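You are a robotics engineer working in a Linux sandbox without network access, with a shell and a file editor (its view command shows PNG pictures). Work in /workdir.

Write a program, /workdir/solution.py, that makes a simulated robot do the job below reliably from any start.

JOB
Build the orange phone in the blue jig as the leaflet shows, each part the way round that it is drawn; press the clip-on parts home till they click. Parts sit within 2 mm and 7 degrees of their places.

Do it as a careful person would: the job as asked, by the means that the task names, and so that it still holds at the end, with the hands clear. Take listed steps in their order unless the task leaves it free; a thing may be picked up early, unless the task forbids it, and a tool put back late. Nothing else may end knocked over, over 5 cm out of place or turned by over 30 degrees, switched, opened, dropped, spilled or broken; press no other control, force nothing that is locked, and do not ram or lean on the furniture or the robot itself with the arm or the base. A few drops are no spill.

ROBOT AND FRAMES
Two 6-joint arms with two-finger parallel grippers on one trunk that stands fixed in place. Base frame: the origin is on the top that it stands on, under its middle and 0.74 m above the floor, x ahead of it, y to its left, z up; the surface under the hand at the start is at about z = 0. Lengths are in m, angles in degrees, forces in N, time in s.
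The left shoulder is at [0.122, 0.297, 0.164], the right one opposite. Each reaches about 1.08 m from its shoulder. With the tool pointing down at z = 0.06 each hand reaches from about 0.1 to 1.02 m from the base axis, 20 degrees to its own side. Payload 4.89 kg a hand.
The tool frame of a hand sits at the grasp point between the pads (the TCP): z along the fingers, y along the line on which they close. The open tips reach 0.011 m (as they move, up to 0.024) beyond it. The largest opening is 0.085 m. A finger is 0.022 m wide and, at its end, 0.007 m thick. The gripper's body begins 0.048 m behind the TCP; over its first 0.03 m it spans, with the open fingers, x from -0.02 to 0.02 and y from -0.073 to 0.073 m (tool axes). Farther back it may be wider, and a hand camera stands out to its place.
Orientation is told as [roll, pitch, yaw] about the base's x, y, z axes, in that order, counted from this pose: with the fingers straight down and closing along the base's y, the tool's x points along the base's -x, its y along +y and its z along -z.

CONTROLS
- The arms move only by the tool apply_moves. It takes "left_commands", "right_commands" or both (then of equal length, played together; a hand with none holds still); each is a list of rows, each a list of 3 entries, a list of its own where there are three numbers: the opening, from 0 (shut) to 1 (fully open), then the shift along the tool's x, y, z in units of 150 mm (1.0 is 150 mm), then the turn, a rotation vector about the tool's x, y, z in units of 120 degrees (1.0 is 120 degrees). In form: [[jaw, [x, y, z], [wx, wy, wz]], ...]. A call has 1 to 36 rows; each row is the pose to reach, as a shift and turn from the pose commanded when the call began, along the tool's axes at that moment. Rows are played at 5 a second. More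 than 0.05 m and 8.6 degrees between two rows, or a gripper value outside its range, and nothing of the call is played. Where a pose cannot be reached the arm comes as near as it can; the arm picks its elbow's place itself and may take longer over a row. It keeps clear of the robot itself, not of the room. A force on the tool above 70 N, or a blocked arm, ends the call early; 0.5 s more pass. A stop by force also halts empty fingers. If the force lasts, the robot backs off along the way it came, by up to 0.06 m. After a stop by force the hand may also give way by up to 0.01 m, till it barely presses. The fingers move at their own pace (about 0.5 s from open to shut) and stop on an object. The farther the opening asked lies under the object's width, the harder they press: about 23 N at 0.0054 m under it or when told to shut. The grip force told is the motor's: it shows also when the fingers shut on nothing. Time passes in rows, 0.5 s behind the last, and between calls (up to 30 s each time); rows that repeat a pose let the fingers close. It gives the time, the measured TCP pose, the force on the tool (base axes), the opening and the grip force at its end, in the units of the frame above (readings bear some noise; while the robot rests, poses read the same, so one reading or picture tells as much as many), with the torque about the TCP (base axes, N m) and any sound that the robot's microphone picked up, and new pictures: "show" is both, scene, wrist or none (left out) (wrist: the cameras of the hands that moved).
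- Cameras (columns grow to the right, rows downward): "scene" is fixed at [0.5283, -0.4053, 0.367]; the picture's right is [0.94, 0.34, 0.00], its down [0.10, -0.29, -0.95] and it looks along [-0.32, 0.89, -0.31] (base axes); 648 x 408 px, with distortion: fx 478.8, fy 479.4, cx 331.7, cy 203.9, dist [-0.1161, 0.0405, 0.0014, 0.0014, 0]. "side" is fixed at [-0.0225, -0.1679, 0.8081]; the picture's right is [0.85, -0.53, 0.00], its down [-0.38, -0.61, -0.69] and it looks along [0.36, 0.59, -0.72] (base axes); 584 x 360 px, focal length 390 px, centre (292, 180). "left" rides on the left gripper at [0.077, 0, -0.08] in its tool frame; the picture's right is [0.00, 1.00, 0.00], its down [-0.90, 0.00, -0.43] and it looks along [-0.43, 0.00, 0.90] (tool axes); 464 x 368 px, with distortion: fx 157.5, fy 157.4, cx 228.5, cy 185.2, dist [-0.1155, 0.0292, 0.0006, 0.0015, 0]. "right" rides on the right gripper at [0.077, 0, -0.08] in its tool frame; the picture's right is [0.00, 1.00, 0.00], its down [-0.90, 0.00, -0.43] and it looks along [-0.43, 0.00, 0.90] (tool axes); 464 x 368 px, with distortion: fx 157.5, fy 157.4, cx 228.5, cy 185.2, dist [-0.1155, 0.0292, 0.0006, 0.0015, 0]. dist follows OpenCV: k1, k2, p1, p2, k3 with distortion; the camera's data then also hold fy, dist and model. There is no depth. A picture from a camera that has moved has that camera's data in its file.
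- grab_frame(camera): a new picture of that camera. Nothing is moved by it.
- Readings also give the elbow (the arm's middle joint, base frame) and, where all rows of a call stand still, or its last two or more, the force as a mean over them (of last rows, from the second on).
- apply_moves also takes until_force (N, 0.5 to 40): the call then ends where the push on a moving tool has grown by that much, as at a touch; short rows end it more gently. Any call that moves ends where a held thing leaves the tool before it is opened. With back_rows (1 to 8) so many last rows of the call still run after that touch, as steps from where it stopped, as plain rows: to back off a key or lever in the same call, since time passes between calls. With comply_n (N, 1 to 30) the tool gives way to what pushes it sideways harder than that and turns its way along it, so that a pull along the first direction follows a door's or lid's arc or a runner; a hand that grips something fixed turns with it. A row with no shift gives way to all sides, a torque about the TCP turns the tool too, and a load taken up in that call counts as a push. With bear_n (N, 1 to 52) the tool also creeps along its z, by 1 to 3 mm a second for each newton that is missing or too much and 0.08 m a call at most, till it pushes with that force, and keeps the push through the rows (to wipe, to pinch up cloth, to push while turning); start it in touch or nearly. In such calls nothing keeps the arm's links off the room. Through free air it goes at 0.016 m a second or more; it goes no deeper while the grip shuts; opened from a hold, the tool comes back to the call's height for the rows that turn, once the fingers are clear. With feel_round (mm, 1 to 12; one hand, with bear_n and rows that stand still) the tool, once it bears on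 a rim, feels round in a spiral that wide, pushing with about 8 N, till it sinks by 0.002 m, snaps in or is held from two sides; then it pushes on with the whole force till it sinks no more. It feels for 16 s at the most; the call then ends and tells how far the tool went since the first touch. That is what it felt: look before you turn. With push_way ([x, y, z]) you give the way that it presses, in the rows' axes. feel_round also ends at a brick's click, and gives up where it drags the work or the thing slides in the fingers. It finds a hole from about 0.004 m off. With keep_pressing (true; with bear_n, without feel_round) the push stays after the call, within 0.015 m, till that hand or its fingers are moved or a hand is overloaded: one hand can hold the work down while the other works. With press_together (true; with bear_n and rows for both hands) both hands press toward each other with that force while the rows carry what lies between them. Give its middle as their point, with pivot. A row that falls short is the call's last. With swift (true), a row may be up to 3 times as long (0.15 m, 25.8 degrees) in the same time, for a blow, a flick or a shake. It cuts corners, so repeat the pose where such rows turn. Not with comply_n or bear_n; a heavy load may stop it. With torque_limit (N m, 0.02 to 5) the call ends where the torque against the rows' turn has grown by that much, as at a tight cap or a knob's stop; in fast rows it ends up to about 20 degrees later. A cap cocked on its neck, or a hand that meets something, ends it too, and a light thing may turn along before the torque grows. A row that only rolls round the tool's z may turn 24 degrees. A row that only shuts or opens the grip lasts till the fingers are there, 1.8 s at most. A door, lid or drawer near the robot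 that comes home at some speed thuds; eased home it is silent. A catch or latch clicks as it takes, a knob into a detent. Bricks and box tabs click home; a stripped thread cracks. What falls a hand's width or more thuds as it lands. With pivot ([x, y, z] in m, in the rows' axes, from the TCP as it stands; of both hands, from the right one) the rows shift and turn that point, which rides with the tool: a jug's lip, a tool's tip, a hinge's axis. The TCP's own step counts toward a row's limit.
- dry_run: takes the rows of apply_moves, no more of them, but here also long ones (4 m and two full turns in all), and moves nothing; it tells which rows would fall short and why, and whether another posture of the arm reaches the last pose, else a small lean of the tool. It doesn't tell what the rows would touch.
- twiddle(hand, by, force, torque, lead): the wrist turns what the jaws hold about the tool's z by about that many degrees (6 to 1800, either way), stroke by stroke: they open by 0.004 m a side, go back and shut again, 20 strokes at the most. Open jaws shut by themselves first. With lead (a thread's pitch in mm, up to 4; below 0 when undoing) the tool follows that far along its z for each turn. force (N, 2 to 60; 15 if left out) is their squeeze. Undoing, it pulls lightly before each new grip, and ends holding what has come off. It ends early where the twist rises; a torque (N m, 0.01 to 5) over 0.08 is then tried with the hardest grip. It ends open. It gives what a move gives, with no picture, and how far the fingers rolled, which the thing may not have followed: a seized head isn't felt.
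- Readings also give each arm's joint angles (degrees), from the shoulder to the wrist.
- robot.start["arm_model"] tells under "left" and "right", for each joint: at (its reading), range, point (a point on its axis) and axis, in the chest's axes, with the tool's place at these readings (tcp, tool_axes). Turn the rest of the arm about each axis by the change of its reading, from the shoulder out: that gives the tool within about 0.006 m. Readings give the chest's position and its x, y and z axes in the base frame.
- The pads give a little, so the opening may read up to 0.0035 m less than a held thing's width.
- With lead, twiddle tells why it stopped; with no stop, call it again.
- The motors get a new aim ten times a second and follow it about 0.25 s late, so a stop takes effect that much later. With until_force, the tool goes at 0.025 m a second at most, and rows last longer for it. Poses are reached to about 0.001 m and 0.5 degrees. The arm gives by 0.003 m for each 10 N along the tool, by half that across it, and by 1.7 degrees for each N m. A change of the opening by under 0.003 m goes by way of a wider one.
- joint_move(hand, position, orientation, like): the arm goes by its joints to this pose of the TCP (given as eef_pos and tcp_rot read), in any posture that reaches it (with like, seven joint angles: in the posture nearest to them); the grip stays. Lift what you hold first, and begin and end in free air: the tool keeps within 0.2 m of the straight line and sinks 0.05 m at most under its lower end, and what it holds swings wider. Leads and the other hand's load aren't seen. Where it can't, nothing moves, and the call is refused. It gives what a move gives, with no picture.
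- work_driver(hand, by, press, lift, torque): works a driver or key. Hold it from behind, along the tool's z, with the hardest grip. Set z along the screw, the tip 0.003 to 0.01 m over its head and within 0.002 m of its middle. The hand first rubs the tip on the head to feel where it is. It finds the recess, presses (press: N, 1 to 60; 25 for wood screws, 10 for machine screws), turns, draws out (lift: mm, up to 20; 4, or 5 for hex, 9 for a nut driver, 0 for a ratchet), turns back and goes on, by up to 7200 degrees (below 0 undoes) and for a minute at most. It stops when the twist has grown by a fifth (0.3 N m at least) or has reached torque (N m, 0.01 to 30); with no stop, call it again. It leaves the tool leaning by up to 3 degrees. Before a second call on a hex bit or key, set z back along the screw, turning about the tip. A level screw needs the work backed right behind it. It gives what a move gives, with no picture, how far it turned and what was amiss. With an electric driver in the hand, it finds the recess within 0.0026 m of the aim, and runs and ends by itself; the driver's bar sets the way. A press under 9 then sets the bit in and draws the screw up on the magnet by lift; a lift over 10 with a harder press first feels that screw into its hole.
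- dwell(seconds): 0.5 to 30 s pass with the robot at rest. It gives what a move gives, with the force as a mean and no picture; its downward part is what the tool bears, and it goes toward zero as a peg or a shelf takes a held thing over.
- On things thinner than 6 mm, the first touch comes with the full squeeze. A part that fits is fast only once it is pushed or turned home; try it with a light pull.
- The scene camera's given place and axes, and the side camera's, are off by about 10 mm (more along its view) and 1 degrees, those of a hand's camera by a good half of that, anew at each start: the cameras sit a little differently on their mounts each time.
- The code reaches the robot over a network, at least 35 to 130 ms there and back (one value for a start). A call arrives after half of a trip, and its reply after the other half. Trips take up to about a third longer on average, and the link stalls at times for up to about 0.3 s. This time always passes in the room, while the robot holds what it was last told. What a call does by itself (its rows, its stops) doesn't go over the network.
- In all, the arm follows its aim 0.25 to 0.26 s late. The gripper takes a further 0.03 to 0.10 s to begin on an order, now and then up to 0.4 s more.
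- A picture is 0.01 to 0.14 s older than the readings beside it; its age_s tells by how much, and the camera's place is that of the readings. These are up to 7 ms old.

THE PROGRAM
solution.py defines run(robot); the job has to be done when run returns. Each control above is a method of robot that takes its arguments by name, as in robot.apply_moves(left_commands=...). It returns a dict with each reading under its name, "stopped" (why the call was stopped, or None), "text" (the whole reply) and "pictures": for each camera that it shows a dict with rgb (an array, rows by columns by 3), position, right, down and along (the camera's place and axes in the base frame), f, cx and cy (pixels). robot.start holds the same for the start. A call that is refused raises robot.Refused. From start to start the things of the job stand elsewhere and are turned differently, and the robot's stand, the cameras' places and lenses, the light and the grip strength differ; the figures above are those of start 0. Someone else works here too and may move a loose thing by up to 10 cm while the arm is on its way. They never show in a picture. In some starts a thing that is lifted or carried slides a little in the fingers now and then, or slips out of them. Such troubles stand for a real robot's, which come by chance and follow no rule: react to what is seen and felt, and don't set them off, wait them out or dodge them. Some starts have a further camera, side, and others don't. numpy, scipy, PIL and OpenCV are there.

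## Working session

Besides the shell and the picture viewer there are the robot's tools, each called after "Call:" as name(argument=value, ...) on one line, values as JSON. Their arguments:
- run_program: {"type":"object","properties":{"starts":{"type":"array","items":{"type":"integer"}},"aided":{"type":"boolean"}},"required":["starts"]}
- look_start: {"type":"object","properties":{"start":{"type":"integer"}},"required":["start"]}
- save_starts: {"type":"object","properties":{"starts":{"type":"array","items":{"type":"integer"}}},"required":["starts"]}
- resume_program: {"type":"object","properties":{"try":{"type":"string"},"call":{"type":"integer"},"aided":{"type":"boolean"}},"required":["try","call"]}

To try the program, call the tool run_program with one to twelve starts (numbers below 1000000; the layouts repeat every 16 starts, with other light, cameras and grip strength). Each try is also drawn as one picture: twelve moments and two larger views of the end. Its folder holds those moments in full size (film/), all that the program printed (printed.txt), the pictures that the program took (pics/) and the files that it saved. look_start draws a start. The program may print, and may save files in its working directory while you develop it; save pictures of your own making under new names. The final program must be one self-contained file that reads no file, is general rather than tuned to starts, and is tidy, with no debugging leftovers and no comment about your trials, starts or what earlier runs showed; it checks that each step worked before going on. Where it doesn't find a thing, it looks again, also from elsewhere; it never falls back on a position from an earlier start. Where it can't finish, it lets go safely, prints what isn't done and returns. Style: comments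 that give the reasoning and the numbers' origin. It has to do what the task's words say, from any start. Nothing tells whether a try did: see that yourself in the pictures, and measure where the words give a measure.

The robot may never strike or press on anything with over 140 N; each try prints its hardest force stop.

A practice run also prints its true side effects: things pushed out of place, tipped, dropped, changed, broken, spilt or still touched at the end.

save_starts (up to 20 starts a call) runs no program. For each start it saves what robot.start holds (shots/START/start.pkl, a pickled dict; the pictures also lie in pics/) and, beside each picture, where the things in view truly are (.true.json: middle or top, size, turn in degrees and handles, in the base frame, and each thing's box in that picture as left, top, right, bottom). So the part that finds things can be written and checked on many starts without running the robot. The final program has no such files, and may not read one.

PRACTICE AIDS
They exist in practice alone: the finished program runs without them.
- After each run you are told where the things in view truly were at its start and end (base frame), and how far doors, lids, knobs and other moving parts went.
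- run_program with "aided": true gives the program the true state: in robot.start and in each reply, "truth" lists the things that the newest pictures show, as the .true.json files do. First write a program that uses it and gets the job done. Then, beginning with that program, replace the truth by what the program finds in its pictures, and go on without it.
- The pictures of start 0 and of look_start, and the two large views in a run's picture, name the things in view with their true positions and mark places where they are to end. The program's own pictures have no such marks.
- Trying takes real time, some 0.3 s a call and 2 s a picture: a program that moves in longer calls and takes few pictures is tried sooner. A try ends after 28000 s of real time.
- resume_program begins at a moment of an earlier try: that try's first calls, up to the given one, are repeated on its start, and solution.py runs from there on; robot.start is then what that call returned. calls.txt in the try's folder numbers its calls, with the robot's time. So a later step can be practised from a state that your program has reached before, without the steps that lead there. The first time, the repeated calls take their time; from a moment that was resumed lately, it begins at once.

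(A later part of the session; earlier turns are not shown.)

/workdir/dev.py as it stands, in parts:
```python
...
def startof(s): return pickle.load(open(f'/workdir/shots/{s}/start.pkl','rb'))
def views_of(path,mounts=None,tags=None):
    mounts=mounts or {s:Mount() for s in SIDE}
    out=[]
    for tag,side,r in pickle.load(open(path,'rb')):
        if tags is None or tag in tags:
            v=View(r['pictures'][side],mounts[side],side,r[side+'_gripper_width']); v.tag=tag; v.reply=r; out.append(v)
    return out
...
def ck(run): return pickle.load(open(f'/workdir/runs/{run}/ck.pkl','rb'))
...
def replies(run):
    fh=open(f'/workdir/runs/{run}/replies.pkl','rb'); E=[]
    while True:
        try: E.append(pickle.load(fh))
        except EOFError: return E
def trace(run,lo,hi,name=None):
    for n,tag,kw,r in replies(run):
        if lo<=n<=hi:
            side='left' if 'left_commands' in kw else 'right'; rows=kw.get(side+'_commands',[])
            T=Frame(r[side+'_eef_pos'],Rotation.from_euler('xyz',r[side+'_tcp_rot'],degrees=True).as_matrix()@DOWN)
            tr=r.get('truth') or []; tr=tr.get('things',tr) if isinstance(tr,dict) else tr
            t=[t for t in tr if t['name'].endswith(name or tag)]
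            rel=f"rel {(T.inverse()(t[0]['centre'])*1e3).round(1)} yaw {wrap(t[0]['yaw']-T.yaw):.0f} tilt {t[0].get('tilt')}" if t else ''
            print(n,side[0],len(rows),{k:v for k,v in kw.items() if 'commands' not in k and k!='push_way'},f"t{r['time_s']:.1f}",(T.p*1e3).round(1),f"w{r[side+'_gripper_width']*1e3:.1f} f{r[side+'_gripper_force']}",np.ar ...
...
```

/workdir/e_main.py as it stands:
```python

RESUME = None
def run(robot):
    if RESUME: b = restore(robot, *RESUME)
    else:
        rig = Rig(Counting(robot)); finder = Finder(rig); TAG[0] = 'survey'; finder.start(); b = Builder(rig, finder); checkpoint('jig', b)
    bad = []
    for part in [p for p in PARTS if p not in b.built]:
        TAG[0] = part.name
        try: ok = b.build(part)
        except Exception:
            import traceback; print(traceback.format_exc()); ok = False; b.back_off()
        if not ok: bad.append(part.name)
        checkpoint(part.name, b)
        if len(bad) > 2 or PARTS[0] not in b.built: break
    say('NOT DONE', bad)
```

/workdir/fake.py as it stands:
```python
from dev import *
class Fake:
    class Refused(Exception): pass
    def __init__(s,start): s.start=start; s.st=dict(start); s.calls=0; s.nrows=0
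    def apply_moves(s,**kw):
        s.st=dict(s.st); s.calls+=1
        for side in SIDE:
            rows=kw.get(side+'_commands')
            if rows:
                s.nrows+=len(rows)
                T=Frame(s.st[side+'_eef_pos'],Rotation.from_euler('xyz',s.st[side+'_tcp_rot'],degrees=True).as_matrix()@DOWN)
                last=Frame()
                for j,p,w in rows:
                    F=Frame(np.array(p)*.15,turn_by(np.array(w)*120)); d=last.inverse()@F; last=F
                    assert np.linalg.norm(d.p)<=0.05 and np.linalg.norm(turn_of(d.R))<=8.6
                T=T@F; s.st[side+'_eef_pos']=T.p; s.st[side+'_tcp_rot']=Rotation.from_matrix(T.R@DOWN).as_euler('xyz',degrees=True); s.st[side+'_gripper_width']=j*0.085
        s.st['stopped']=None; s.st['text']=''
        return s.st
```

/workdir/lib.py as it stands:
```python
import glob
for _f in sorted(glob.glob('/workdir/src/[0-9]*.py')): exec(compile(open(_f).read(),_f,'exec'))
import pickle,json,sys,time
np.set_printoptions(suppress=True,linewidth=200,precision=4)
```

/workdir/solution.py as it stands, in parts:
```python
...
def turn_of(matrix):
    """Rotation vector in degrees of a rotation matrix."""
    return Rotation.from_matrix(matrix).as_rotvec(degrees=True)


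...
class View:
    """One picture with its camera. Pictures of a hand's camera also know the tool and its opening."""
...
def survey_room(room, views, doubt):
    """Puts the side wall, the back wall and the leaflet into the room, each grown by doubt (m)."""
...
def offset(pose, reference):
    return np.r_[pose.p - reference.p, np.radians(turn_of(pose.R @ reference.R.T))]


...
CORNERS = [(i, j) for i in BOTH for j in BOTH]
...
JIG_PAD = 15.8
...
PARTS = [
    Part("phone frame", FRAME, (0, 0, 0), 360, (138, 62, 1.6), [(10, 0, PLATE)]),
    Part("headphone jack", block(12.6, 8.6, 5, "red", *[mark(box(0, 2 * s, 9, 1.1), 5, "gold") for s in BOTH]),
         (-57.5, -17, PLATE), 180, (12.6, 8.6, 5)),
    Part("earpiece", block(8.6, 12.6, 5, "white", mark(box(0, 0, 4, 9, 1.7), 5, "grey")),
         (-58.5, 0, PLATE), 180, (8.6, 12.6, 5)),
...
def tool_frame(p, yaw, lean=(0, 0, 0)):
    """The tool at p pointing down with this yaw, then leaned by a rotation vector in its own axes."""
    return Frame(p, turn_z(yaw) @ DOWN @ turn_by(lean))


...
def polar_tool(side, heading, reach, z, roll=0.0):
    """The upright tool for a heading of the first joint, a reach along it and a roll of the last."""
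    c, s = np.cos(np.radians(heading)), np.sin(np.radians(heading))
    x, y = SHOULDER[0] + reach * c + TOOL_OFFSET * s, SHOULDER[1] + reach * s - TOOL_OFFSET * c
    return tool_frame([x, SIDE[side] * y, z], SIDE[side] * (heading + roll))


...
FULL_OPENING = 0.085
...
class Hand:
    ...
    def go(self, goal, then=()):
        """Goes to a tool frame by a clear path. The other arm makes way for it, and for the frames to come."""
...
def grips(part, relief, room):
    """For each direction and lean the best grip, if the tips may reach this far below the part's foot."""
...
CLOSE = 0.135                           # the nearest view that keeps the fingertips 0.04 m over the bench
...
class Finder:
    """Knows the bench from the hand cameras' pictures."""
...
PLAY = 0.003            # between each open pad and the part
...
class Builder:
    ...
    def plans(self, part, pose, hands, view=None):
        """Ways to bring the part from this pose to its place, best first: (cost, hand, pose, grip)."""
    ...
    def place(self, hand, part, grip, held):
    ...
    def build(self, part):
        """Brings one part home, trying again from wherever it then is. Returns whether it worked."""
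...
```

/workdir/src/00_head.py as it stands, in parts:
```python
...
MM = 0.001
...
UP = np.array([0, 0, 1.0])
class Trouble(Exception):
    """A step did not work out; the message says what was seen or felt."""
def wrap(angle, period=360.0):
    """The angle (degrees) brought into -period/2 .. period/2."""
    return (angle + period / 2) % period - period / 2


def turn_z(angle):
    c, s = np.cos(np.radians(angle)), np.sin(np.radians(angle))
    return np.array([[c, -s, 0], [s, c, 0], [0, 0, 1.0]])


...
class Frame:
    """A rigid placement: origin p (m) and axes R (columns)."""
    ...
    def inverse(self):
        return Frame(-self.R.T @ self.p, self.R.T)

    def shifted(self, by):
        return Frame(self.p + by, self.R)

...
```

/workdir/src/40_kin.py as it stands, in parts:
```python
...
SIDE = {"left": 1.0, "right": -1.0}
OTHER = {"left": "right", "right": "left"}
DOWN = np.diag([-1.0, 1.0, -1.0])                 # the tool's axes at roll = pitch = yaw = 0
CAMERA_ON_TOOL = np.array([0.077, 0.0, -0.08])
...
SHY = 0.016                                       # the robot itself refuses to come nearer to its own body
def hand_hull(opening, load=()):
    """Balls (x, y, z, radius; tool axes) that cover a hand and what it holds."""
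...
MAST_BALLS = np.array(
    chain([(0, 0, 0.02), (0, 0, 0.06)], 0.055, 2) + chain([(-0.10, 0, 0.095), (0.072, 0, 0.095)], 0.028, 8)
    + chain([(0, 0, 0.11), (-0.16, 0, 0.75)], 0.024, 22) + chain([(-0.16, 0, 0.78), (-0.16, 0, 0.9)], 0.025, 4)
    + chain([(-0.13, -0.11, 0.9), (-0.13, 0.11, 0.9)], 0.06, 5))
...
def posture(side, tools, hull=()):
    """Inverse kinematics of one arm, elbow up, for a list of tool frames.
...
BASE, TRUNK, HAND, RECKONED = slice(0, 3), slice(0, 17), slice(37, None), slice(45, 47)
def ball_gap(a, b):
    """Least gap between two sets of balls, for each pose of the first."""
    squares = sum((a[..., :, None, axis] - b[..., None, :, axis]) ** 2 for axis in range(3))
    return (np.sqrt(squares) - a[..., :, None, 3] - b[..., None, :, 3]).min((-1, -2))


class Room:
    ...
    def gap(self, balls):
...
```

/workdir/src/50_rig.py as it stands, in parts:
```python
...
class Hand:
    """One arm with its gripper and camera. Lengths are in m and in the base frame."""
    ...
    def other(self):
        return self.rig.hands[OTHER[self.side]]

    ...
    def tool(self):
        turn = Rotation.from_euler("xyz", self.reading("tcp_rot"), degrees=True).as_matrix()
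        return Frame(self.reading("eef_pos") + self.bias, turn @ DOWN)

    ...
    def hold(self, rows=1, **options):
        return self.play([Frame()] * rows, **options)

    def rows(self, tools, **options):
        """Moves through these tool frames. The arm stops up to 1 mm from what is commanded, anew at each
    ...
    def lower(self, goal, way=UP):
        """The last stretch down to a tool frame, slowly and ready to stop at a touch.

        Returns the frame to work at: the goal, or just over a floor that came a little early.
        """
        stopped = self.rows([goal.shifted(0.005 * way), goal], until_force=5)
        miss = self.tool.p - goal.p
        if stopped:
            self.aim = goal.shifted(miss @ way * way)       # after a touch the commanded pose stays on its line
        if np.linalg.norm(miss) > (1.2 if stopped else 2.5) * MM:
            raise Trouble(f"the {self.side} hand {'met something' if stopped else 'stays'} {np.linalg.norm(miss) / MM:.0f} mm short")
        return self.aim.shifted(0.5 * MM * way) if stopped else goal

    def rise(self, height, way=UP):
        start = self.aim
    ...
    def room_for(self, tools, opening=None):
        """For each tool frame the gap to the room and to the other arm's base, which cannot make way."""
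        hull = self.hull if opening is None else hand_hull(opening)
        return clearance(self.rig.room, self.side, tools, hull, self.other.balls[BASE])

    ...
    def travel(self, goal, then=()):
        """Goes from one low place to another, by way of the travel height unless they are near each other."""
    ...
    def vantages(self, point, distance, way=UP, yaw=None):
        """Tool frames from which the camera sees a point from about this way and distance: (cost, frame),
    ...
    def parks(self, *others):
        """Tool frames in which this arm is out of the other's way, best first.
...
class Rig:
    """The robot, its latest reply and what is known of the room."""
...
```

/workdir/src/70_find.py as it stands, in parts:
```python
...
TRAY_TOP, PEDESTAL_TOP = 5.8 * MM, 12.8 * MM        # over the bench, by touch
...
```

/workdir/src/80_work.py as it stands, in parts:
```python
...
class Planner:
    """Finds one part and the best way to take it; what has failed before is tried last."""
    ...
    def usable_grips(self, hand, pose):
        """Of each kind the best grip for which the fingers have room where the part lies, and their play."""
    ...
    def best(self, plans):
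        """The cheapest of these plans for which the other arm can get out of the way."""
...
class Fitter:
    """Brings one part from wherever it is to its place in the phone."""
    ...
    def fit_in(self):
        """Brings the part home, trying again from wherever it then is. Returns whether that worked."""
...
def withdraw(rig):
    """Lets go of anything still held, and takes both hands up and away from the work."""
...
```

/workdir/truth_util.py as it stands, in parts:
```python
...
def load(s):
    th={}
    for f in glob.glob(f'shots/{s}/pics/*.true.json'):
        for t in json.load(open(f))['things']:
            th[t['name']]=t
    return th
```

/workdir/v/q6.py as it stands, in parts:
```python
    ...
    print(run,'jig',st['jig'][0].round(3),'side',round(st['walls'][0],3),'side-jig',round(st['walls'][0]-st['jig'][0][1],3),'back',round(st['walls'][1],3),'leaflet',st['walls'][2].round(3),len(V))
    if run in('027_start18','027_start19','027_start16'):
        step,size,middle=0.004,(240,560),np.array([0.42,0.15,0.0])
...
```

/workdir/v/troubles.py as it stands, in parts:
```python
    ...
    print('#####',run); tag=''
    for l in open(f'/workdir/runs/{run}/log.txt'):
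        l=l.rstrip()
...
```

```bash
cd /workdir && python3 - <<'EOF'
p='/workdir/src/50_rig.py'; s=open(p).read()
s=s.replace('''            if stopped:
                raise Trouble(f"the {self.side} arm was stopped on its way: {stopped}")
''','''            if stopped:
                # It backs off along the way it came, so that it does not go on leaning on what it met.
                reached = np.argmin([np.linalg.norm(offset(tool, self.tool) * [1, 1, 1, 0.3, 0.3, 0.3]) for tool in path])
                if reached and "held thing" not in stopped:
                    self.rows(path[:reached][:-6:-1])
                raise Trouble(f"the {self.side} arm was stopped on its way: {stopped}")
''')
open(p,'w').write(s)
EOF
cat > build.sh <<'EOF'
#!/bin/bash
# build.sh [extra files]: solution.py = src + extras;  build.sh final: src without the lines that end in #D
cd /workdir
if [ "$1" = final ]; then cat src/[0-9]*.py | grep -v '#D$' > solution.py; else cat src/[0-9]*.py "$@" > solution.py; fi
python3 -m py_compile solution.py
EOF
cat > devwrap.py <<'EOF'

import pickle, time, sys, builtins, traceback
np.set_printoptions(suppress=True, linewidth=200, precision=2)
TAG, CALLS, RESUME = ['survey'], [0], None
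_LOGF = open('log.txt', 'a')
def print(*a, **k):
    builtins.print(*a, file=_LOGF, flush=True)
def say(*a):
    builtins.print(*a); print(*a)
_take_in = Hand.take_in
def _logged(self, picture):
    f = sys._getframe(1); names = []
    while f and len(names) < 5: names.append(f.f_code.co_name); f = f.f_back
    pic = dict(picture); pic['rgb'] = cv2.imencode('.png', np.asarray(picture['rgb'], np.uint8))[1]
    entry = dict(tag=TAG[0], by=names, side=self.side, opening=self.opening, pic=pic, mount=(self.mount.error.p, self.mount.error.R), time=self.rig.reply['time_s'])
    with open('views.pkl', 'ab') as fh: pickle.dump(entry, fh)
    return _take_in(self, picture)
Hand.take_in = _logged
class Counting:
    def __init__(self, robot): self._r = robot; self.start = robot.start; self.Refused = robot.Refused
    def __getattr__(self, name):
        def call(**kw):
            CALLS[0] += 1
            r = getattr(self._r, name)(**kw)
            with open('replies.pkl', 'ab') as fh: pickle.dump((CALLS[0], TAG[0], kw, {k: v for k, v in r.items() if k not in ('pictures', 'text')}), fh)
            odd = [l for l in r['text'].splitlines() if not l.startswith(('time_s', 'left_', 'right_', 'chest', 'head pan', 'stops so far', 'hardest press', 'heard: snap')) and 'joints allow' not in l and 'as much as was asked' not in l]
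            if odd: print('   >>', CALLS[0], ' / '.join(odd)[:300])
            return r
        return call
_rig_init = Rig.__init__
Rig.__init__ = lambda self, robot: _rig_init(self, Counting(robot))
def checkpoint(name, finder, built):
    rig = finder.rig
    st = dict(calls=CALLS[0], built=[p.name for p in built], room=rig.room.solids, jig=(finder.jig.p, finder.jig.R),
              leads={p.name: l for p, l in finder.leads.items()}, walls=(finder.side_wall, finder.back_wall, finder.leaflet.p, finder.leaflet.R),
              hands={s: dict(mount=(h.mount.error.p, h.mount.error.R), bench=h.bench, phone=(h.phone.p, h.phone.R), bias=h.bias, jaw=h.jaw, aim=(h.aim.p, h.aim.R)) for s, h in rig.hands.items() if h.phone})
    try: allst = pickle.load(open('ck.pkl', 'rb'))
    except FileNotFoundError: allst = {}
    allst[name] = st; pickle.dump(allst, open('ck.pkl', 'wb')); print(f'== {name}: call {CALLS[0]} t {rig.reply["time_s"]:.0f} cpu {time.process_time():.0f}')
def restore(robot, run, name):
    st = pickle.load(open(f'/workdir/runs/{run}/ck.pkl', 'rb'))[name]; CALLS[0] = st['calls']
    rig = Rig(robot); finder = Finder.__new__(Finder); finder.rig = rig; finder.jig = Frame(*st['jig']); rig.room.solids = st['room']
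    finder.side_wall, finder.back_wall = st['walls'][:2]; finder.leaflet = Frame(*st['walls'][2:]); finder.overview = []; finder.known = {}
    for s, d in st['hands'].items():
        h = rig.hands[s]; h.mount.error = Frame(*d['mount']); h.mount.known = True; h.bench = d['bench']; h.phone = Frame(*d['phone']); h.bias = d['bias']; h.jaw = d['jaw']; h.aim = Frame(*d['aim'])
    with open(f'/workdir/runs/{run}/views.pkl', 'rb') as fh:
        for _ in range(16):
            e = pickle.load(fh); pic = dict(e['pic']); pic['rgb'] = cv2.imdecode(pic['rgb'], 1)
            finder.overview.append(View(pic, rig.hands[e['side']].mount, e['side'], e['opening']))
    built = [p for p in PARTS if p.name in st['built']]
    finder.wanted = [p for p in PARTS if p not in built]; finder.leads = {p: st['leads'][p.name] for p in finder.wanted}
    return finder, built
def true_thing(rig, name):
    tr = rig.reply.get('truth') or []; tr = tr.get('things', tr) if isinstance(tr, dict) else tr
    t = [t for t in tr if t['name'].endswith(name.replace('camera cover', 'bezel'))]
    return t[0] if t else None
_hold, _seat, _fit_in = Fitter.check_hold, Fitter.check_seat, Fitter.fit_in
def _hold2(self, plan):
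    hand, held = plan.hand, self.held
    try: return _hold(self, plan)
    finally:
        t = true_thing(self.rig, self.part.name)
        if t: print('      T in hand', ((hand.tool @ held).inverse()(t['centre']) * 1e3).round(1), f"yaw {wrap(t['yaw'] - (hand.tool @ held).yaw, self.part.symmetry or 1):.0f} tilt {t.get('tilt')}")
def _seat2(self, hand):
    try: return _seat(self, hand)
    finally:
        t = true_thing(self.rig, self.part.name); f = true_thing(self.rig, 'phone frame')
        if t and f:
            F = Frame(f['centre'], turn_z(f['yaw']))
            print('      T placed', ((F.inverse()(t['centre']) - self.part.place.p) * 1e3).round(1), f"yaw {wrap(t['yaw'] - f['yaw']):.0f} tilt {t.get('tilt')}")
def _fit_in2(self):
    if not self.built and not RESUME: checkpoint('jig', self.finder, [])
    TAG[0] = self.part.name
    ok = _fit_in(self)
    checkpoint(self.part.name, self.finder, self.built + [self.part] * ok)
    return ok
Fitter.check_hold, Fitter.check_seat, Fitter.fit_in = _hold2, _seat2, _fit_in2
_run = run
def run(robot):
    try:
        if RESUME:
            finder, built = restore(robot, *RESUME)
            for part in list(finder.wanted):
                if not Fitter(finder, part, built).fit_in(): break
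                built.append(finder.wanted.pop(0))
            withdraw(finder.rig); print('Not done:', [p.name for p in finder.wanted])
        else: _run(robot)
    except Exception: say(traceback.format_exc()[-900:])
    lines = open('log.txt').read().splitlines(); names = tuple('  ' + p.name + ':' for p in PARTS)
    odd = [l[:150] for l in lines if l.startswith(names + ('stopping',)) or 'leant' in l or 'to be found' in l]
    builtins.print('\n'.join(odd[:8] + lines[-1:]))
EOF
echo "" > e_main.py
python3 - <<'EOF'
import re
p='/workdir/src/00_head.py'; s=open(p).read()
if not s.startswith('"""'):
    s='''"""Builds the orange phone in the blue jig, part by part in the leaflet's order.

The hand cameras find the bench, the jig and each part by drawing its shape and comparing that with
their pictures. Whichever hand has the better reach takes the part, lets it down by feel, looks at it
in its place and presses it home. Lengths are in m and angles in degrees, unless a comment says otherwise.
"""
'''+s
open(p,'w').write(s)
EOF
./build.sh final && python3 -m pyflakes solution.py 2>&1 | head; 
cat > v/reach.py <<'EOF'
import sys; sys.path.insert(0,'/workdir')
from fake import *
L=pickle.load(open('/workdir/v/layouts.pkl','rb')); J=pickle.load(open('/workdir/jigs.pkl','rb'))
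FOOT={'card reader':0.0}
def setup(s):
    rig=Rig(Fake(startof(s))); f=Finder(rig); survey_room(rig.room,f.overview,0.006)
    y=round((J[s][1][1]-0.035)/0.05)*0.05+0.035; x=0.28 if J[s][1][0]<0.3 else 0.33
    f.jig=Frame([x,y,0],turn_z(-90))
    for h in rig.hands.values(): h.phone=f.jig.shifted(JIG_PAD*MM*UP); h.mount.known=True
    return rig,f
GR={}
for s in map(int,sys.argv[1:]):
    rig,f=setup(s); t0=time.time(); out=[]
    for i,part in enumerate(PARTS):
        if part.name not in L[s]: continue
        c,yaw=L[s][part.name]
        if part not in GR: GR[part]=Planner(f,part,PARTS[:i])
        P=GR[part]; P.finder=f; P.hands=list(rig.hands.values())
        foot=PEDESTAL_TOP-part.shape.sag if c[2]>0.011 else TRAY_TOP if c[2]>0.005 else 0
        pose=Frame([c[0],c[1],foot],turn_z(yaw))
        plan=P.best([p for h in P.hands for p in P.plans(h,pose,None)])
        if not plan: print(s,part.name,'NO PLAN',c); continue
        g=plan.grip; extra=plan.cost-P.grips[0].cost; note=''
        try:
            h=plan.hand
            if not list(islice(h.vantages(pose.p,CLOSE),1)): note+=' NOVIEW'
            h.travel(next(h.vantages(pose.p,CLOSE))[1])
            h.jaw=g.width+2*PLAY; h.travel(plan.tool.shifted(0.018*UP),[plan.tool]); h.jaw=g.width; h.hold()
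            held=g.tool.inverse(); ends=np.abs(part.shape.points).max(0); h.load=[[*held(ends*[a,b,0.5]),0.005] for a,b in CORNERS]
            if not plan.ferry:
                T=h.phone@part.place@g.tool; h.travel(T.shifted(0.02*UP),[T])
        except (Trouble,StopIteration) as e: note+=f' TROUBLE {e}'
        h.load=[]
        if extra>1.5 or note or g.lean: print(f'{s:2d} {part.name:18s} {np.round(c[:2],3)} {plan.hand.side:5s} c{g.closing} l{g.lean} d{g.depth/MM:.1f} short {g.short/MM:.1f} extra {extra:.1f}',"FERRY"*plan.ferry,note,flush=True)
    print('--',s,f'{time.time()-t0:.0f}s',flush=True)
EOF
(python3 v/reach.py 0 1 2 3 4 5 6 7 > v/r1.txt 2>&1 &  python3 v/reach.py 8 9 10 11 12 13 14 15 > v/r2.txt 2>&1; wait); cat v/r1.txt v/r2.txt
```

```text
python3.13: No module named pyflakes
 0 port board         [0.295 0.663] left  c0 l-12 d3.6 short 0.9 extra 0.1  
 0 main camera        [0.18  0.276] left  c0 l-12 d3.6 short 2.2 extra 1.2  
 0 card reader        [0.614 0.176] right c180 l-22 d3.2 short 1.6 extra 4.2  
-- 0 11s
 1 port board         [0.365 0.234] left  c180 l-12 d3.6 short 0.9 extra 0.2  
-- 1 7s
 2 headphone jack     [ 0.121 -0.313] left  c90 l-32 d3.6 short 1.0 extra 2.3  
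 2 port board         [0.286 0.069] right c180 l-12 d3.6 short 0.9 extra 0.1  
-- 2 9s
 3 loudspeaker        [ 0.242 -0.366] left  c90 l0 d3.6 short 0.6 extra 0.7   TROUBLE no clear way for the left arm to [ 0.295 -0.422  0.08 ]
 3 port board         [0.308 0.121] right c0 l12 d3.6 short 0.9 extra 0.1  
-- 3 8s
 4 phone frame        [0.217 0.455] right c270 l-12 d2.8 short 1.8 extra 6.3  
 4 port board         [0.309 0.281] left  c180 l12 d3.6 short 0.9 extra 0.3  
 4 large bracket      [0.062 0.267] right c90 l-12 d6.0 short 0.0 extra 1.3  
-- 4 10s
5 phone frame NO PLAN [0.213 0.458 0.017]
 5 port board         [0.308 0.286] left  c180 l12 d3.6 short 0.9 extra 0.2  
-- 5 6s
 6 phone frame        [0.216 0.386] right c90 l0 d6.0 short 0.0 extra 2.2  
 6 port board         [0.314 0.216] right c180 l12 d3.6 short 0.9 extra 0.1  
-- 6 11s
 7 main board         [0.215 0.549] left  c90 l-22 d3.6 short 1.1 extra 2.0  
 7 port board         [0.319 0.533] left  c180 l12 d3.6 short 0.9 extra 0.2  
 7 card reader        [0.144 0.292] right c180 l-32 d3.2 short 1.6 extra 2.7  
-- 7 7s
 8 port board         [0.345 0.118] right c0 l12 d3.6 short 0.9 extra 0.1  
-- 8 10s
 9 port board         [0.282 0.143] right c180 l-12 d3.6 short 0.9 extra 0.2  
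-- 9 7s
10 port board         [0.363 0.209] left  c0 l-12 d3.6 short 0.9 extra 0.1  
-- 10 7s
11 headphone jack     [ 0.188 -0.374] right c0 l-32 d3.6 short 1.0 extra 2.3  
11 port board         [0.334 0.139] right c180 l12 d3.6 short 0.9 extra 0.1  
-- 11 9s
12 headphone jack     [ 0.264 -0.391] left  c90 l0 d3.6 short 0.6 extra 0.8   TROUBLE no clear way for the left arm to [ 0.306 -0.455  0.08 ]
12 port board         [0.308 0.147] right c0 l12 d3.6 short 0.9 extra 0.1  
-- 12 7s
13 phone frame        [0.225 0.588] left  c270 l12 d6.0 short 0.0 extra 1.1  
13 loudspeaker        [ 0.12  -0.064] left  c270 l-12 d3.6 short 0.8 extra 1.3  
13 main board         [0.204 0.462] right c0 l-12 d2.4 short 5.6 extra 17.4  
13 port board         [0.291 0.402] left  c180 l12 d3.6 short 0.9 extra 0.2  
13 main camera        [ 0.108 -0.003] right c0 l42 d3.6 short 2.0 extra 3.2  
-- 13 7s
14 main board         [0.137 0.588] left  c90 l-22 d3.6 short 1.1 extra 1.6  
14 port board         [0.235 0.55 ] left  c180 l12 d3.6 short 0.9 extra 0.2  
14 card reader        [0.251 0.531] left  c180 l12 d3.2 short 1.4 extra 1.0  
-- 14 7s
15 loudspeaker        [ 0.208 -0.394] right c180 l22 d3.6 short 0.9 extra 2.0  
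15 port board         [0.35  0.083] left  c0 l-12 d3.6 short 0.9 extra 0.1  
15 main camera        [ 0.183 -0.338] left  c0 l-22 d3.6 short 2.3 extra 1.8  
15 link strip         [0.442 0.118] right c180 l0 d3.6 short 4.9 extra 0.2   TROUBLE no clear way for the right arm to [0.511 0.084 0.08 ]
15 large bracket      [ 0.264 -0.1  ] right c270 l0 d6.0 short 0.0 extra 0.1   TROUBLE no clear way for the right arm to [0.511 0.084 0.08 ]
15 fingerprint reader [ 0.347 -0.399] right c180 l0 d3.3 short 1.7 extra 0.3   TROUBLE no clear way for the right arm to [0.511 0.084 0.08 ]
-- 15 8s
```

```bash
cd /workdir && cat > v/q8.py <<'EOF'
import sys; sys.path.insert(0,'/workdir')
argv=sys.argv; sys.argv=argv[:1]
exec(open('/workdir/v/reach.py').read())
def why(hand,tool,opening):
    balls,slack,hd,roll=posture(hand.side,[tool],hand_hull(opening)); room=hand.rig.room
    moving=np.delete(balls,np.r_[BASE,RECKONED],1)
    d=dict(slack=slack[0]/1000,mast=ball_gap(moving,MAST_BALLS)[0],own=ball_gap(balls[:,HAND],balls[:,TRUNK])[0]-SHY,other=ball_gap(balls[:,3:],hand.other.balls[BASE])[0]-SHY)
    for n,(nn,o) in room.solids.items(): d[n]=((moving[...,:3]@nn.T-o).max(-1)-moving[...,3]).min()
    return ' '.join(f'{k} {v*1e3:.0f}' for k,v in d.items() if v<0.012)
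for s,name in ((5,'phone frame'),(4,'phone frame'),(13,'main board')):
    rig,f=setup(s); part=BY[name]; c,yaw=L[s][name]; print('=====',s,name,c,yaw)
    P=Planner(f,part,PARTS[:PARTS.index(part)]); pose=Frame([*c[:2],PEDESTAL_TOP],turn_z(yaw))
    for h in P.hands:
        rows=[]
        for g in sorted(P.usable_grips(h,pose)[0],key=lambda g:g.kind):
            T=pose@g.tool; gap=h.room_for([T,T.shifted(0.04*UP)],g.width+2*PLAY); S=h.phone@part.place@g.tool
            if gap.min()>-0.012: print(h.side,g.kind,f'cost {g.cost:.1f} short {g.short/MM:.1f}',(gap*1e3).round(0),why(h,T,g.width+2*PLAY),'| seat',why(h,S,g.width+2*PLAY),'| cam',round(T(CAMERA_ON_TOOL)[2],3),'parks',len(h.other.parks(posture(h.side,[T],hand_hull(g.width))[0])))
EOF
python3 v/q8.py
```

```text
===== 5 phone frame [0.213 0.458 0.017] -90.0
left (270, 42, -1) cost -1.1 short 0.0 [-6. -3.] slack 8 own -6 side wall 0 | seat slack -6 own -23 | cam 0.14 parks 131
right (90, -12, -1) cost 0.1 short 1.8 [-11.  -7.] slack 8 mast -3 other -11 | seat  | cam 0.094 parks 50
right (90, 0, -1) cost -3.1 short 0.0 [-11.  -8.] mast 12 other -11 | seat  | cam 0.107 parks 44
right (90, 0, 0) cost -4.5 short 0.0 [-5. -2.] mast 1 other -5 | seat  | cam 0.107 parks 48
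right (90, 12, -1) cost -2.3 short 0.0 [-11.  -8.] other -11 | seat  | cam 0.123 parks 42
right (90, 12, 0) cost -3.6 short 0.0 [-7. -4.] other -7 | seat  | cam 0.123 parks 43
right (90, 12, 1) cost 0.1 short 1.8 [4. 5.] mast 4 other 6 | seat  | cam 0.126 parks 45
right (90, 22, -1) cost -1.9 short 0.0 [-9. -7.] other -9 | seat  | cam 0.133 parks 39
right (90, 22, 0) cost -3.2 short 0.0 [-10.  -8.] other -10 | seat  | cam 0.133 parks 38
right (90, 22, 1) cost -1.5 short 0.0 [-1.  2.] other -1 | seat  | cam 0.135 parks 38
right (90, 32, -1) cost -1.5 short 0.0 [-5. -5.] other -5 | seat  | cam 0.138 parks 48
right (90, 32, 0) cost -2.8 short 0.0 [-10. -10.] other -10 | seat  | cam 0.138 parks 40
right (90, 32, 1) cost -1.5 short 0.0 [-5. -4.] slack 12 other -5 | seat  | cam 0.138 parks 40
right (90, 42, -1) cost -1.1 short 0.0 [ 1. -1.] other 1 | seat  | cam 0.14 parks 50
right (90, 42, 0) cost -2.4 short 0.0 [ -8. -10.] slack 11 other -8 | seat  | cam 0.14 parks 51
right (90, 42, 1) cost -1.1 short 0.0 [-6. -9.] slack 11 other -6 | seat  | cam 0.14 parks 41
right (270, -42, -1) cost -1.1 short 0.0 [-6. -9.] other -6 | seat  | cam 0.037 parks 41
right (270, -42, 0) cost -2.4 short 0.0 [ -8. -10.] other -8 | seat  | cam 0.037 parks 51
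right (270, -42, 1) cost -1.1 short 0.0 [ 1. -1.] other 1 | seat  | cam 0.037 parks 50
right (270, -32, -1) cost -1.5 short 0.0 [-5. -4.] other -5 | seat  | cam 0.057 parks 40
right (270, -32, 0) cost -2.8 short 0.0 [-10. -10.] other -10 | seat  | cam 0.057 parks 40
right (270, -32, 1) cost -1.5 short 0.0 [-5. -5.] other -5 | seat  | cam 0.057 parks 48
right (270, -22, -1) cost -1.5 short 0.0 [-1.  2.] other -1 | seat  | cam 0.077 parks 38
right (270, -22, 0) cost -3.2 short 0.0 [-10.  -8.] other -10 | seat  | cam 0.075 parks 38
right (270, -22, 1) cost -1.9 short 0.0 [-9. -7.] other -9 | seat  | cam 0.075 parks 39
right (270, -12, -1) cost 0.1 short 1.8 [4. 5.] mast 4 other 6 | seat  | cam 0.094 parks 45
right (270, -12, 0) cost -3.6 short 0.0 [-7. -4.] other -7 | seat  | cam 0.091 parks 43
right (270, -12, 1) cost -2.3 short 0.0 [-11.  -8.] other -11 | seat  | cam 0.091 parks 42
right (270, 0, 0) cost -4.5 short 0.0 [-5. -2.] mast 1 other -5 | seat  | cam 0.107 parks 48
right (270, 0, 1) cost -3.1 short 0.0 [-11.  -8.] mast 12 other -11 | seat  | cam 0.107 parks 44
right (270, 12, 1) cost 0.1 short 1.8 [-11.  -7.] slack 8 mast -3 other -11 | seat  | cam 0.126 parks 49
===== 4 phone frame [0.217 0.455 0.017] -91.0
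left (270, 42, -1) cost -1.1 short 0.0 [-4. -1.] slack 8 own -4 side wall 11 | seat slack -6 own -23 | cam 0.14 parks 130
right (90, -12, -1) cost 0.1 short 1.8 [-8. -3.] slack 10 mast -1 other -8 | seat  | cam 0.094 parks 50
right (90, 0, -1) cost -3.1 short 0.0 [-8. -5.] other -8 | seat  | cam 0.107 parks 45
right (90, 0, 0) cost -4.5 short 0.0 [-1.  1.] slack 12 mast 4 other -1 | seat  | cam 0.107 parks 48
right (90, 12, -1) cost -2.3 short 0.0 [-8. -5.] other -8 | seat  | cam 0.123 parks 43
right (90, 12, 0) cost -3.6 short 0.0 [-4. -1.] other -4 | seat  | cam 0.123 parks 44
right (90, 12, 1) cost 0.1 short 1.8 [6. 7.] slack 12 mast 6 other 9 | seat  | cam 0.126 parks 46
right (90, 22, -1) cost -1.9 short 0.0 [-6. -4.] other -6 | seat  | cam 0.133 parks 39
right (90, 22, 0) cost -3.2 short 0.0 [-7. -5.] other -7 | seat  | cam 0.133 parks 38
right (90, 22, 1) cost -1.5 short 0.0 [2. 5.] slack 12 other 2 | seat  | cam 0.135 parks 38
right (90, 32, -1) cost -1.5 short 0.0 [-2. -2.] other -2 | seat  | cam 0.138 parks 47
right (90, 32, 0) cost -2.8 short 0.0 [-7. -7.] slack 12 other -7 | seat  | cam 0.138 parks 40
right (90, 32, 1) cost -1.5 short 0.0 [-2. -1.] slack 11 other -2 | seat  | cam 0.138 parks 40
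right (90, 42, -1) cost -1.1 short 0.0 [4. 2.] slack 12 other 4 | seat  | cam 0.14 parks 49
right (90, 42, 0) cost -2.4 short 0.0 [-5. -7.] slack 11 other -5 | seat  | cam 0.14 parks 51
right (90, 42, 1) cost -1.1 short 0.0 [-3. -6.] slack 10 other -3 | seat  | cam 0.14 parks 41
right (270, -42, -1) cost -1.1 short 0.0 [-3. -6.] other -3 | seat  | cam 0.037 parks 41
right (270, -42, 0) cost -2.4 short 0.0 [-5. -7.] other -5 | seat  | cam 0.037 parks 51
right (270, -42, 1) cost -1.1 short 0.0 [4. 2.] other 4 | seat  | cam 0.037 parks 49
right (270, -32, -1) cost -1.5 short 0.0 [-2. -1.] other -2 | seat  | cam 0.057 parks 40
right (270, -32, 0) cost -2.8 short 0.0 [-7. -7.] other -7 | seat  | cam 0.057 parks 40
right (270, -32, 1) cost -1.5 short 0.0 [-2. -2.] other -2 | seat  | cam 0.057 parks 47
right (270, -22, -1) cost -1.5 short 0.0 [2. 5.] other 2 | seat  | cam 0.077 parks 38
right (270, -22, 0) cost -3.2 short 0.0 [-7. -5.] other -7 | seat  | cam 0.075 parks 38
right (270, -22, 1) cost -1.9 short 0.0 [-6. -4.] other -6 | seat  | cam 0.075 parks 39
right (270, -12, -1) cost 0.1 short 1.8 [6. 7.] mast 6 other 9 | seat  | cam 0.094 parks 46
right (270, -12, 0) cost -3.6 short 0.0 [-4. -1.] other -4 | seat  | cam 0.091 parks 44
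right (270, -12, 1) cost -2.3 short 0.0 [-8. -5.] other -8 | seat  | cam 0.091 parks 43
right (270, 0, 0) cost -4.5 short 0.0 [-1.  1.] mast 4 other -1 | seat  | cam 0.107 parks 48
right (270, 0, 1) cost -3.1 short 0.0 [-8. -5.] other -8 | seat  | cam 0.107 parks 45
right (270, 12, 1) cost 0.1 short 1.8 [-8. -3.] slack 10 mast -1 other -8 | seat  | cam 0.126 parks 49
===== 13 main board [0.204 0.462 0.015] -98.0
left (0, -42, 0) cost 14.7 short 5.9 [50. 53.] slack 11 | seat slack 1 | cam 0.044 parks 131
left (0, -32, 0) cost 13.9 short 5.8 [46. 34.] slack 6 | seat slack 2 | cam 0.064 parks 131
left (0, -22, 0) cost 13.1 short 5.7 [16.  8.] slack 0 | seat slack 4 | cam 0.082 parks 130
left (180, 22, 0) cost 13.1 short 5.7 [12.  8.] slack 0 own 12 | seat  | cam 0.14 parks 130
left (180, 32, 0) cost 13.9 short 5.8 [32. 33.] slack 6 | seat  | cam 0.145 parks 131
left (180, 42, 0) cost 14.7 short 5.9 [50. 53.] slack 11 | seat  | cam 0.147 parks 131
right (0, -32, 0) cost 13.9 short 5.8 [46. 50.] slack 8 | seat  | cam 0.064 parks 71
right (0, -22, 0) cost 13.1 short 5.7 [33. 31.]  | seat  | cam 0.082 parks 67
right (0, -12, 0) cost 12.2 short 5.6 [15. 10.]  | seat  | cam 0.098 parks 60
right (0, 0, 0) cost 10.7 short 5.4 [-4. -4.] mast -4 other -1 | seat  | cam 0.114 parks 52
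right (90, 0, 0) cost -3.7 short 0.8 [-8. -4.] slack 4 mast -4 other -8 | seat  | cam 0.111 parks 52
right (180, 12, 0) cost 12.2 short 5.6 [-5. -9.] other -5 | seat  | cam 0.13 parks 60
right (180, 22, 0) cost 13.1 short 5.7 [12. 11.] other 12 | seat  | cam 0.14 parks 67
right (180, 32, 0) cost 13.9 short 5.8 [32. 33.] slack 8 | seat  | cam 0.145 parks 71
right (270, 0, 0) cost -3.7 short 0.8 [-8. -4.] mast -4 other -8 | seat  | cam 0.111 parks 52
```

```bash
cd /workdir && for s in 20 21 23; do grep -n "would meet" runs/027_start$s/log.txt | cut -c1-260; done; cat > v/q9.py <<'EOF'
import sys; sys.path.insert(0,'/workdir')
from dev import *
import re
for run in ('027_start20','027_start21','027_start23','027_start16','027_start30','027_start29'):
    lines={int(m.group(1)):m.group(0) for m in re.finditer(r'>> (\d+) .*would meet.*',open(f'/workdir/runs/{run}/log.txt').read())}
    for n,tag,kw,r in replies(run):
        if n in lines:
            side='left' if 'left_commands' in kw else 'right'
            B={}
            for k in SIDE:
                T=Frame(r[k+'_eef_pos'],Rotation.from_euler('xyz',r[k+'_tcp_rot'],degrees=True).as_matrix()@DOWN)
                B[k]=posture(k,[T],hand_hull(r[k+'_gripper_width']))[0]
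            b=B[side]; o=B[OTHER[side]][0]
            print(run,n,side,r[side+'_eef_pos'],r[side+'_tcp_rot'],'base %.0f arm %.0f own %.0f mast %.0f'%tuple(1e3*np.array([ball_gap(b[:,3:],o[BASE])[0]-SHY,ball_gap(b[:,3:],o[3:])[0]-SHY,ball_gap(b[:,HAND],b[:,TRUNK])[0]-SHY,ball_gap(np.delete(b,np.r_[BASE,RECKONED],1),MAST_BALLS)[0]])),lines[n][-40:])
EOF
python3 v/q9.py
```

```text
9:   >> 88 right hand out of reach, approached as far as the arm can: row 1 (row 1: the arm would meet the robot's body; short by 0.011 m and 0.0 degrees)
13:   >> 96 right hand out of reach, approached as far as the arm can: row 3 (row 3: the arm would meet the robot's body; short by 0.003 m and 0.0 degrees)
15:   >> 98 right hand out of reach, approached as far as the arm can: row 1 (row 1: the arm would meet the robot's body; short by 0.011 m and 0.0 degrees)
19:   >> 107 right hand out of reach, approached as far as the arm can: row 3 (row 3: the arm would meet the robot's body; short by 0.003 m and 0.0 degrees)
21:   >> 109 right hand out of reach, approached as far as the arm can: row 1 (row 1: the arm would meet the robot's body; short by 0.012 m and 0.0 degrees)
25:   >> 119 right hand out of reach, approached as far as the arm can: row 3 (row 3: the arm would meet the robot's body; short by 0.005 m and 0.0 degrees)
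27:   >> 121 right hand out of reach, approached as far as the arm can: row 1 (row 1: the arm would meet the robot's body; short by 0.012 m and 0.0 degrees)
9:   >> 97 right hand out of reach, approached as far as the arm can: row 3 (row 3: the arm would meet the robot's body; short by 0.005 m and 0.0 degrees)
11:   >> 99 right hand out of reach, approached as far as the arm can: row 1 (row 1: the arm would meet the robot's body; short by 0.014 m and 0.0 degrees)
15:   >> 111 right hand out of reach, approached as far as the arm can: row 13 (row 13: the arm would meet the robot's body; short by 0.004 m and 0.0 degrees)
18:   >> 124 right hand out of reach, approached as far as the arm can: row 3 (row 3: the arm would meet the robot's body; short by 0.004 m and 0.0 degrees)
20:   >> 126 right hand out of reach, approached as far as the arm can: row 1 (row 1: the arm would meet the robot's body; short by 0.012 m and 0.0 degrees)
24:   >> 138 right hand out of reach, approached as far as the arm can: row 13 (row 13: the arm would meet the robot's body; short by 0.007 m and 0.0 degrees)
027_start20 88 right [0.2165, 0.4548, 0.0469] [0.1, 0.2, -90.8] base -3 arm 76 own 258 mast 4  body; short by 0.011 m and 0.0 degrees)
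027_start20 96 right [0.2174, 0.4558, 0.0478] [-0.2, -0.1, 89.3] base -2 arm 77 own 258 mast 4  body; short by 0.003 m and 0.0 degrees)
027_start20 98 right [0.2174, 0.4559, 0.048] [-0.2, -0.1, 89.3] base -1 arm 77 own 258 mast 4  body; short by 0.011 m and 0.0 degrees)
027_start20 107 right [0.2181, 0.4591, 0.0497] [-0.1, 11.7, -91.1] base -3 arm 73 own 261 mast 18  body; short by 0.003 m and 0.0 degrees)
027_start20 109 right [0.2181, 0.4591, 0.0499] [-0.1, 11.8, -91.1] base -3 arm 73 own 261 mast 18  body; short by 0.012 m and 0.0 degrees)
027_start20 119 right [0.2171, 0.4593, 0.0504] [-0.2, -12.3, 89.0] base -5 arm 72 own 261 mast 18  body; short by 0.005 m and 0.0 degrees)
027_start20 121 right [0.2171, 0.4593, 0.0505] [-0.2, -12.3, 89.0] base -5 arm 72 own 261 mast 18  body; short by 0.012 m and 0.0 degrees)
027_start21 97 right [0.2118, 0.4604, 0.0517] [0.0, 11.8, -89.6] base -9 arm 67 own 261 mast 16  body; short by 0.005 m and 0.0 degrees)
027_start21 99 right [0.2117, 0.4603, 0.0515] [0.0, 11.7, -89.5] base -9 arm 67 own 261 mast 16  body; short by 0.014 m and 0.0 degrees)
027_start21 111 right [0.2249, 0.4269, 0.046] [0.2, -12.2, 88.6] base 0 arm 70 own 262 mast 32  body; short by 0.004 m and 0.0 degrees)
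027_start21 124 right [0.214, 0.4622, 0.051] [0.1, 12.0, -89.8] base -7 arm 70 own 261 mast 16  body; short by 0.004 m and 0.0 degrees)
027_start21 126 right [0.214, 0.4622, 0.0508] [0.1, 12.0, -89.8] base -7 arm 70 own 261 mast 16  body; short by 0.012 m and 0.0 degrees)
027_start21 138 right [0.2247, 0.4258, 0.0455] [0.3, -11.9, 88.3] base -0 arm 69 own 262 mast 32  body; short by 0.007 m and 0.0 degrees)
027_start16 520 left [0.2306, 0.2407, 0.0306] [0.3, 0.1, -128.1] base 526 arm 225 own 9 mast 170  body; short by 0.005 m and 0.0 degrees)
```

```bash
cd /workdir && grep -l dry_run *.py runs/*/solution.py | head; cat > e_dry.py <<'EOF'

import re
def run(robot):
    rig = Rig(robot); finder = Finder(rig); L, R = rig.hands['left'], rig.hands['right']
    out = []
    def dry(hand, tools):
        back = hand.aim.inverse()
        rows = [[hand.jaw / FULL_OPENING, np.round(s.p / 0.15, 7).tolist(), np.round(turn_of(s.R) / 120, 7).tolist()] for s in [back @ t for t in tools]]
        r = robot.dry_run(**{hand.side + '_commands': rows})
        out.append(dict(side=hand.side, tools=[(t.p, t.R) for t in tools], text=r['text'], reply={k: v for k, v in r.items() if k not in ('pictures', 'text')}, other=(hand.other.tool.p, hand.other.tool.R)))
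        return r
    L.jaw = R.jaw = 0.068
    L.go(polar_tool('left', 30, 0.32, 0.62))
    base = np.array([0.06, 0.42, 0])
    for yaw in (-90, 90, -60, -30, 0, 180, 120):
        try: R.go(tool_frame([0.3, 0.33, 0.12], yaw))
        except Trouble as t: say(yaw, t); continue
        for az in (14, -15, -50):
            for lean in (0, 22, -22, 42, -42):
                for z in (0.027, 0.045) if lean == 0 else (0.027,):
                    d = turn_z(az) @ [1, 0, 0]
                    r = dry(R, [tool_frame(base + d * (0.21 - 0.003 * k) + z * UP, yaw, (0, lean, 0)) for k in range(36)])
                    if len(out) < 3: say(r['text'][:900])
    R.go(tool_frame([0.35, -0.1, 0.3], 0))
    for yaw in (-90, 90, 0, 180, -45, 45):
        try: L.go(tool_frame([0.36, 0.45, 0.12], yaw))
        except Trouble as t: say(yaw, t); continue
        for az in (14, 35, -15, -60):
            for lean in (0, 22, -22, 32, -32, 42, -42):
                d = turn_z(az) @ [1, 0, 0]
                dry(L, [tool_frame(base + d * (0.26 - 0.004 * k) + 0.027 * UP, yaw, (0, lean, 0)) for k in range(36)])
    pickle.dump(out, open('dry.pkl', 'wb'))
EOF
./build.sh devwrap.py e_dry.py
```

```text
solution.py
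runs/014_start9/solution.py
```

Call:
run_program(starts=[5])

```text
start 5: the program ran to its end; ended at 108 s after 316 calls; force stops 0; side effects: none; picture: runs/028_start5/film.png
truly, at the start (base frame, m): phone frame middle [0.213, 0.458, 0.017], turned -90.0 degrees; earpiece middle [0.183, -0.193, 0.016], turned -93.0 degrees; selfie camera middle [0.307, -0.198, 0.016], turned -93.0 degrees; headphone jack middle [0.121, -0.191, 0.016], turned -93.0 degrees; loudspeaker middle [0.124, -0.129, 0.016], turned -88.0 degrees; vibration motor middle [0.247, -0.133, 0.015], turned -91.0 degrees; green main board middle [0.213, 0.331, 0.015], turned -89.0 degrees; blue port board middle [0.308, 0.286, 0.015], turned -94.0 degrees; teal battery middle [0.308, 0.496, 0.016], turned -86.0 degrees; fingerprint reader middle [0.245, -0.195, 0.015], turned -95.0 degrees; main camera middle [0.126, -0.067, 0.016], turned -94.0 degrees; wide camera middle [0.312, -0.074, 0.016], turned -91.0 degrees; square shield middle [0.188, -0.069, 0.015], turned -95.0 degrees; copper shield middle [0.309, -0.136, 0.015], turned -96.0 degrees; card reader middle [0.131, 0.114, 0.002], turned 42.0 degrees; orange link strip middle [0.403, 0.311, 0.013], turned -87.0 degrees
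truly, at the end (base frame, m): phone frame middle [0.213, 0.458, 0.017], turned -90.0 degrees; earpiece middle [0.183, -0.193, 0.016], turned -93.0 degrees; selfie camera middle [0.307, -0.198, 0.016], turned -93.0 degrees; headphone jack middle [0.121, -0.191, 0.016], turned -93.0 degrees; loudspeaker middle [0.124, -0.129, 0.016], turned -88.0 degrees; vibration motor middle [0.247, -0.133, 0.015], turned -91.0 degrees; green main board middle [0.213, 0.331, 0.015], turned -89.0 degrees; blue port board middle [0.308, 0.286, 0.015], turned -94.0 degrees; teal battery middle [0.308, 0.496, 0.016], turned -86.0 degrees; fingerprint reader middle [0.245, -0.195, 0.015], turned -95.0 degrees; main camera middle [0.126, -0.067, 0.016], turned -94.0 degrees; wide camera middle [0.312, -0.074, 0.016], turned -91.0 degrees; square shield middle [0.188, -0.069, 0.015], turned -95.0 degrees; copper shield middle [0.309, -0.136, 0.015], turned -96.0 degrees; card reader middle [0.131, 0.114, 0.002], turned 42.0 degrees; orange link strip middle [0.403, 0.311, 0.013], turned -87.0 degrees
right hand would fall short: row 5, 6, 7, 8, 9, 10, 11, 12, 13, 14, 15, 16, 17, 18, 19, 20, 21, 22, 23, 24, 25, 26, 27, 28, 29, 30, 31, 32, 33, 34, 35, 36 (row 5: the arm would meet the other arm; short by 0.005 m and 0.0 degrees; no clear posture reaches the last pose from here)
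right hand would fall short: row 9, 10, 11, 12, 13, 14, 15, 16, 17, 18, 19, 20, 21, 22, 23, 24, 25, 26, 27, 28, 29, 30, 31, 32, 33, 34, 35, 36 (row 9: the arm would meet the other arm; short by 0.006 m and 0.0 degrees; no clear posture reaches the last pose from here)
```

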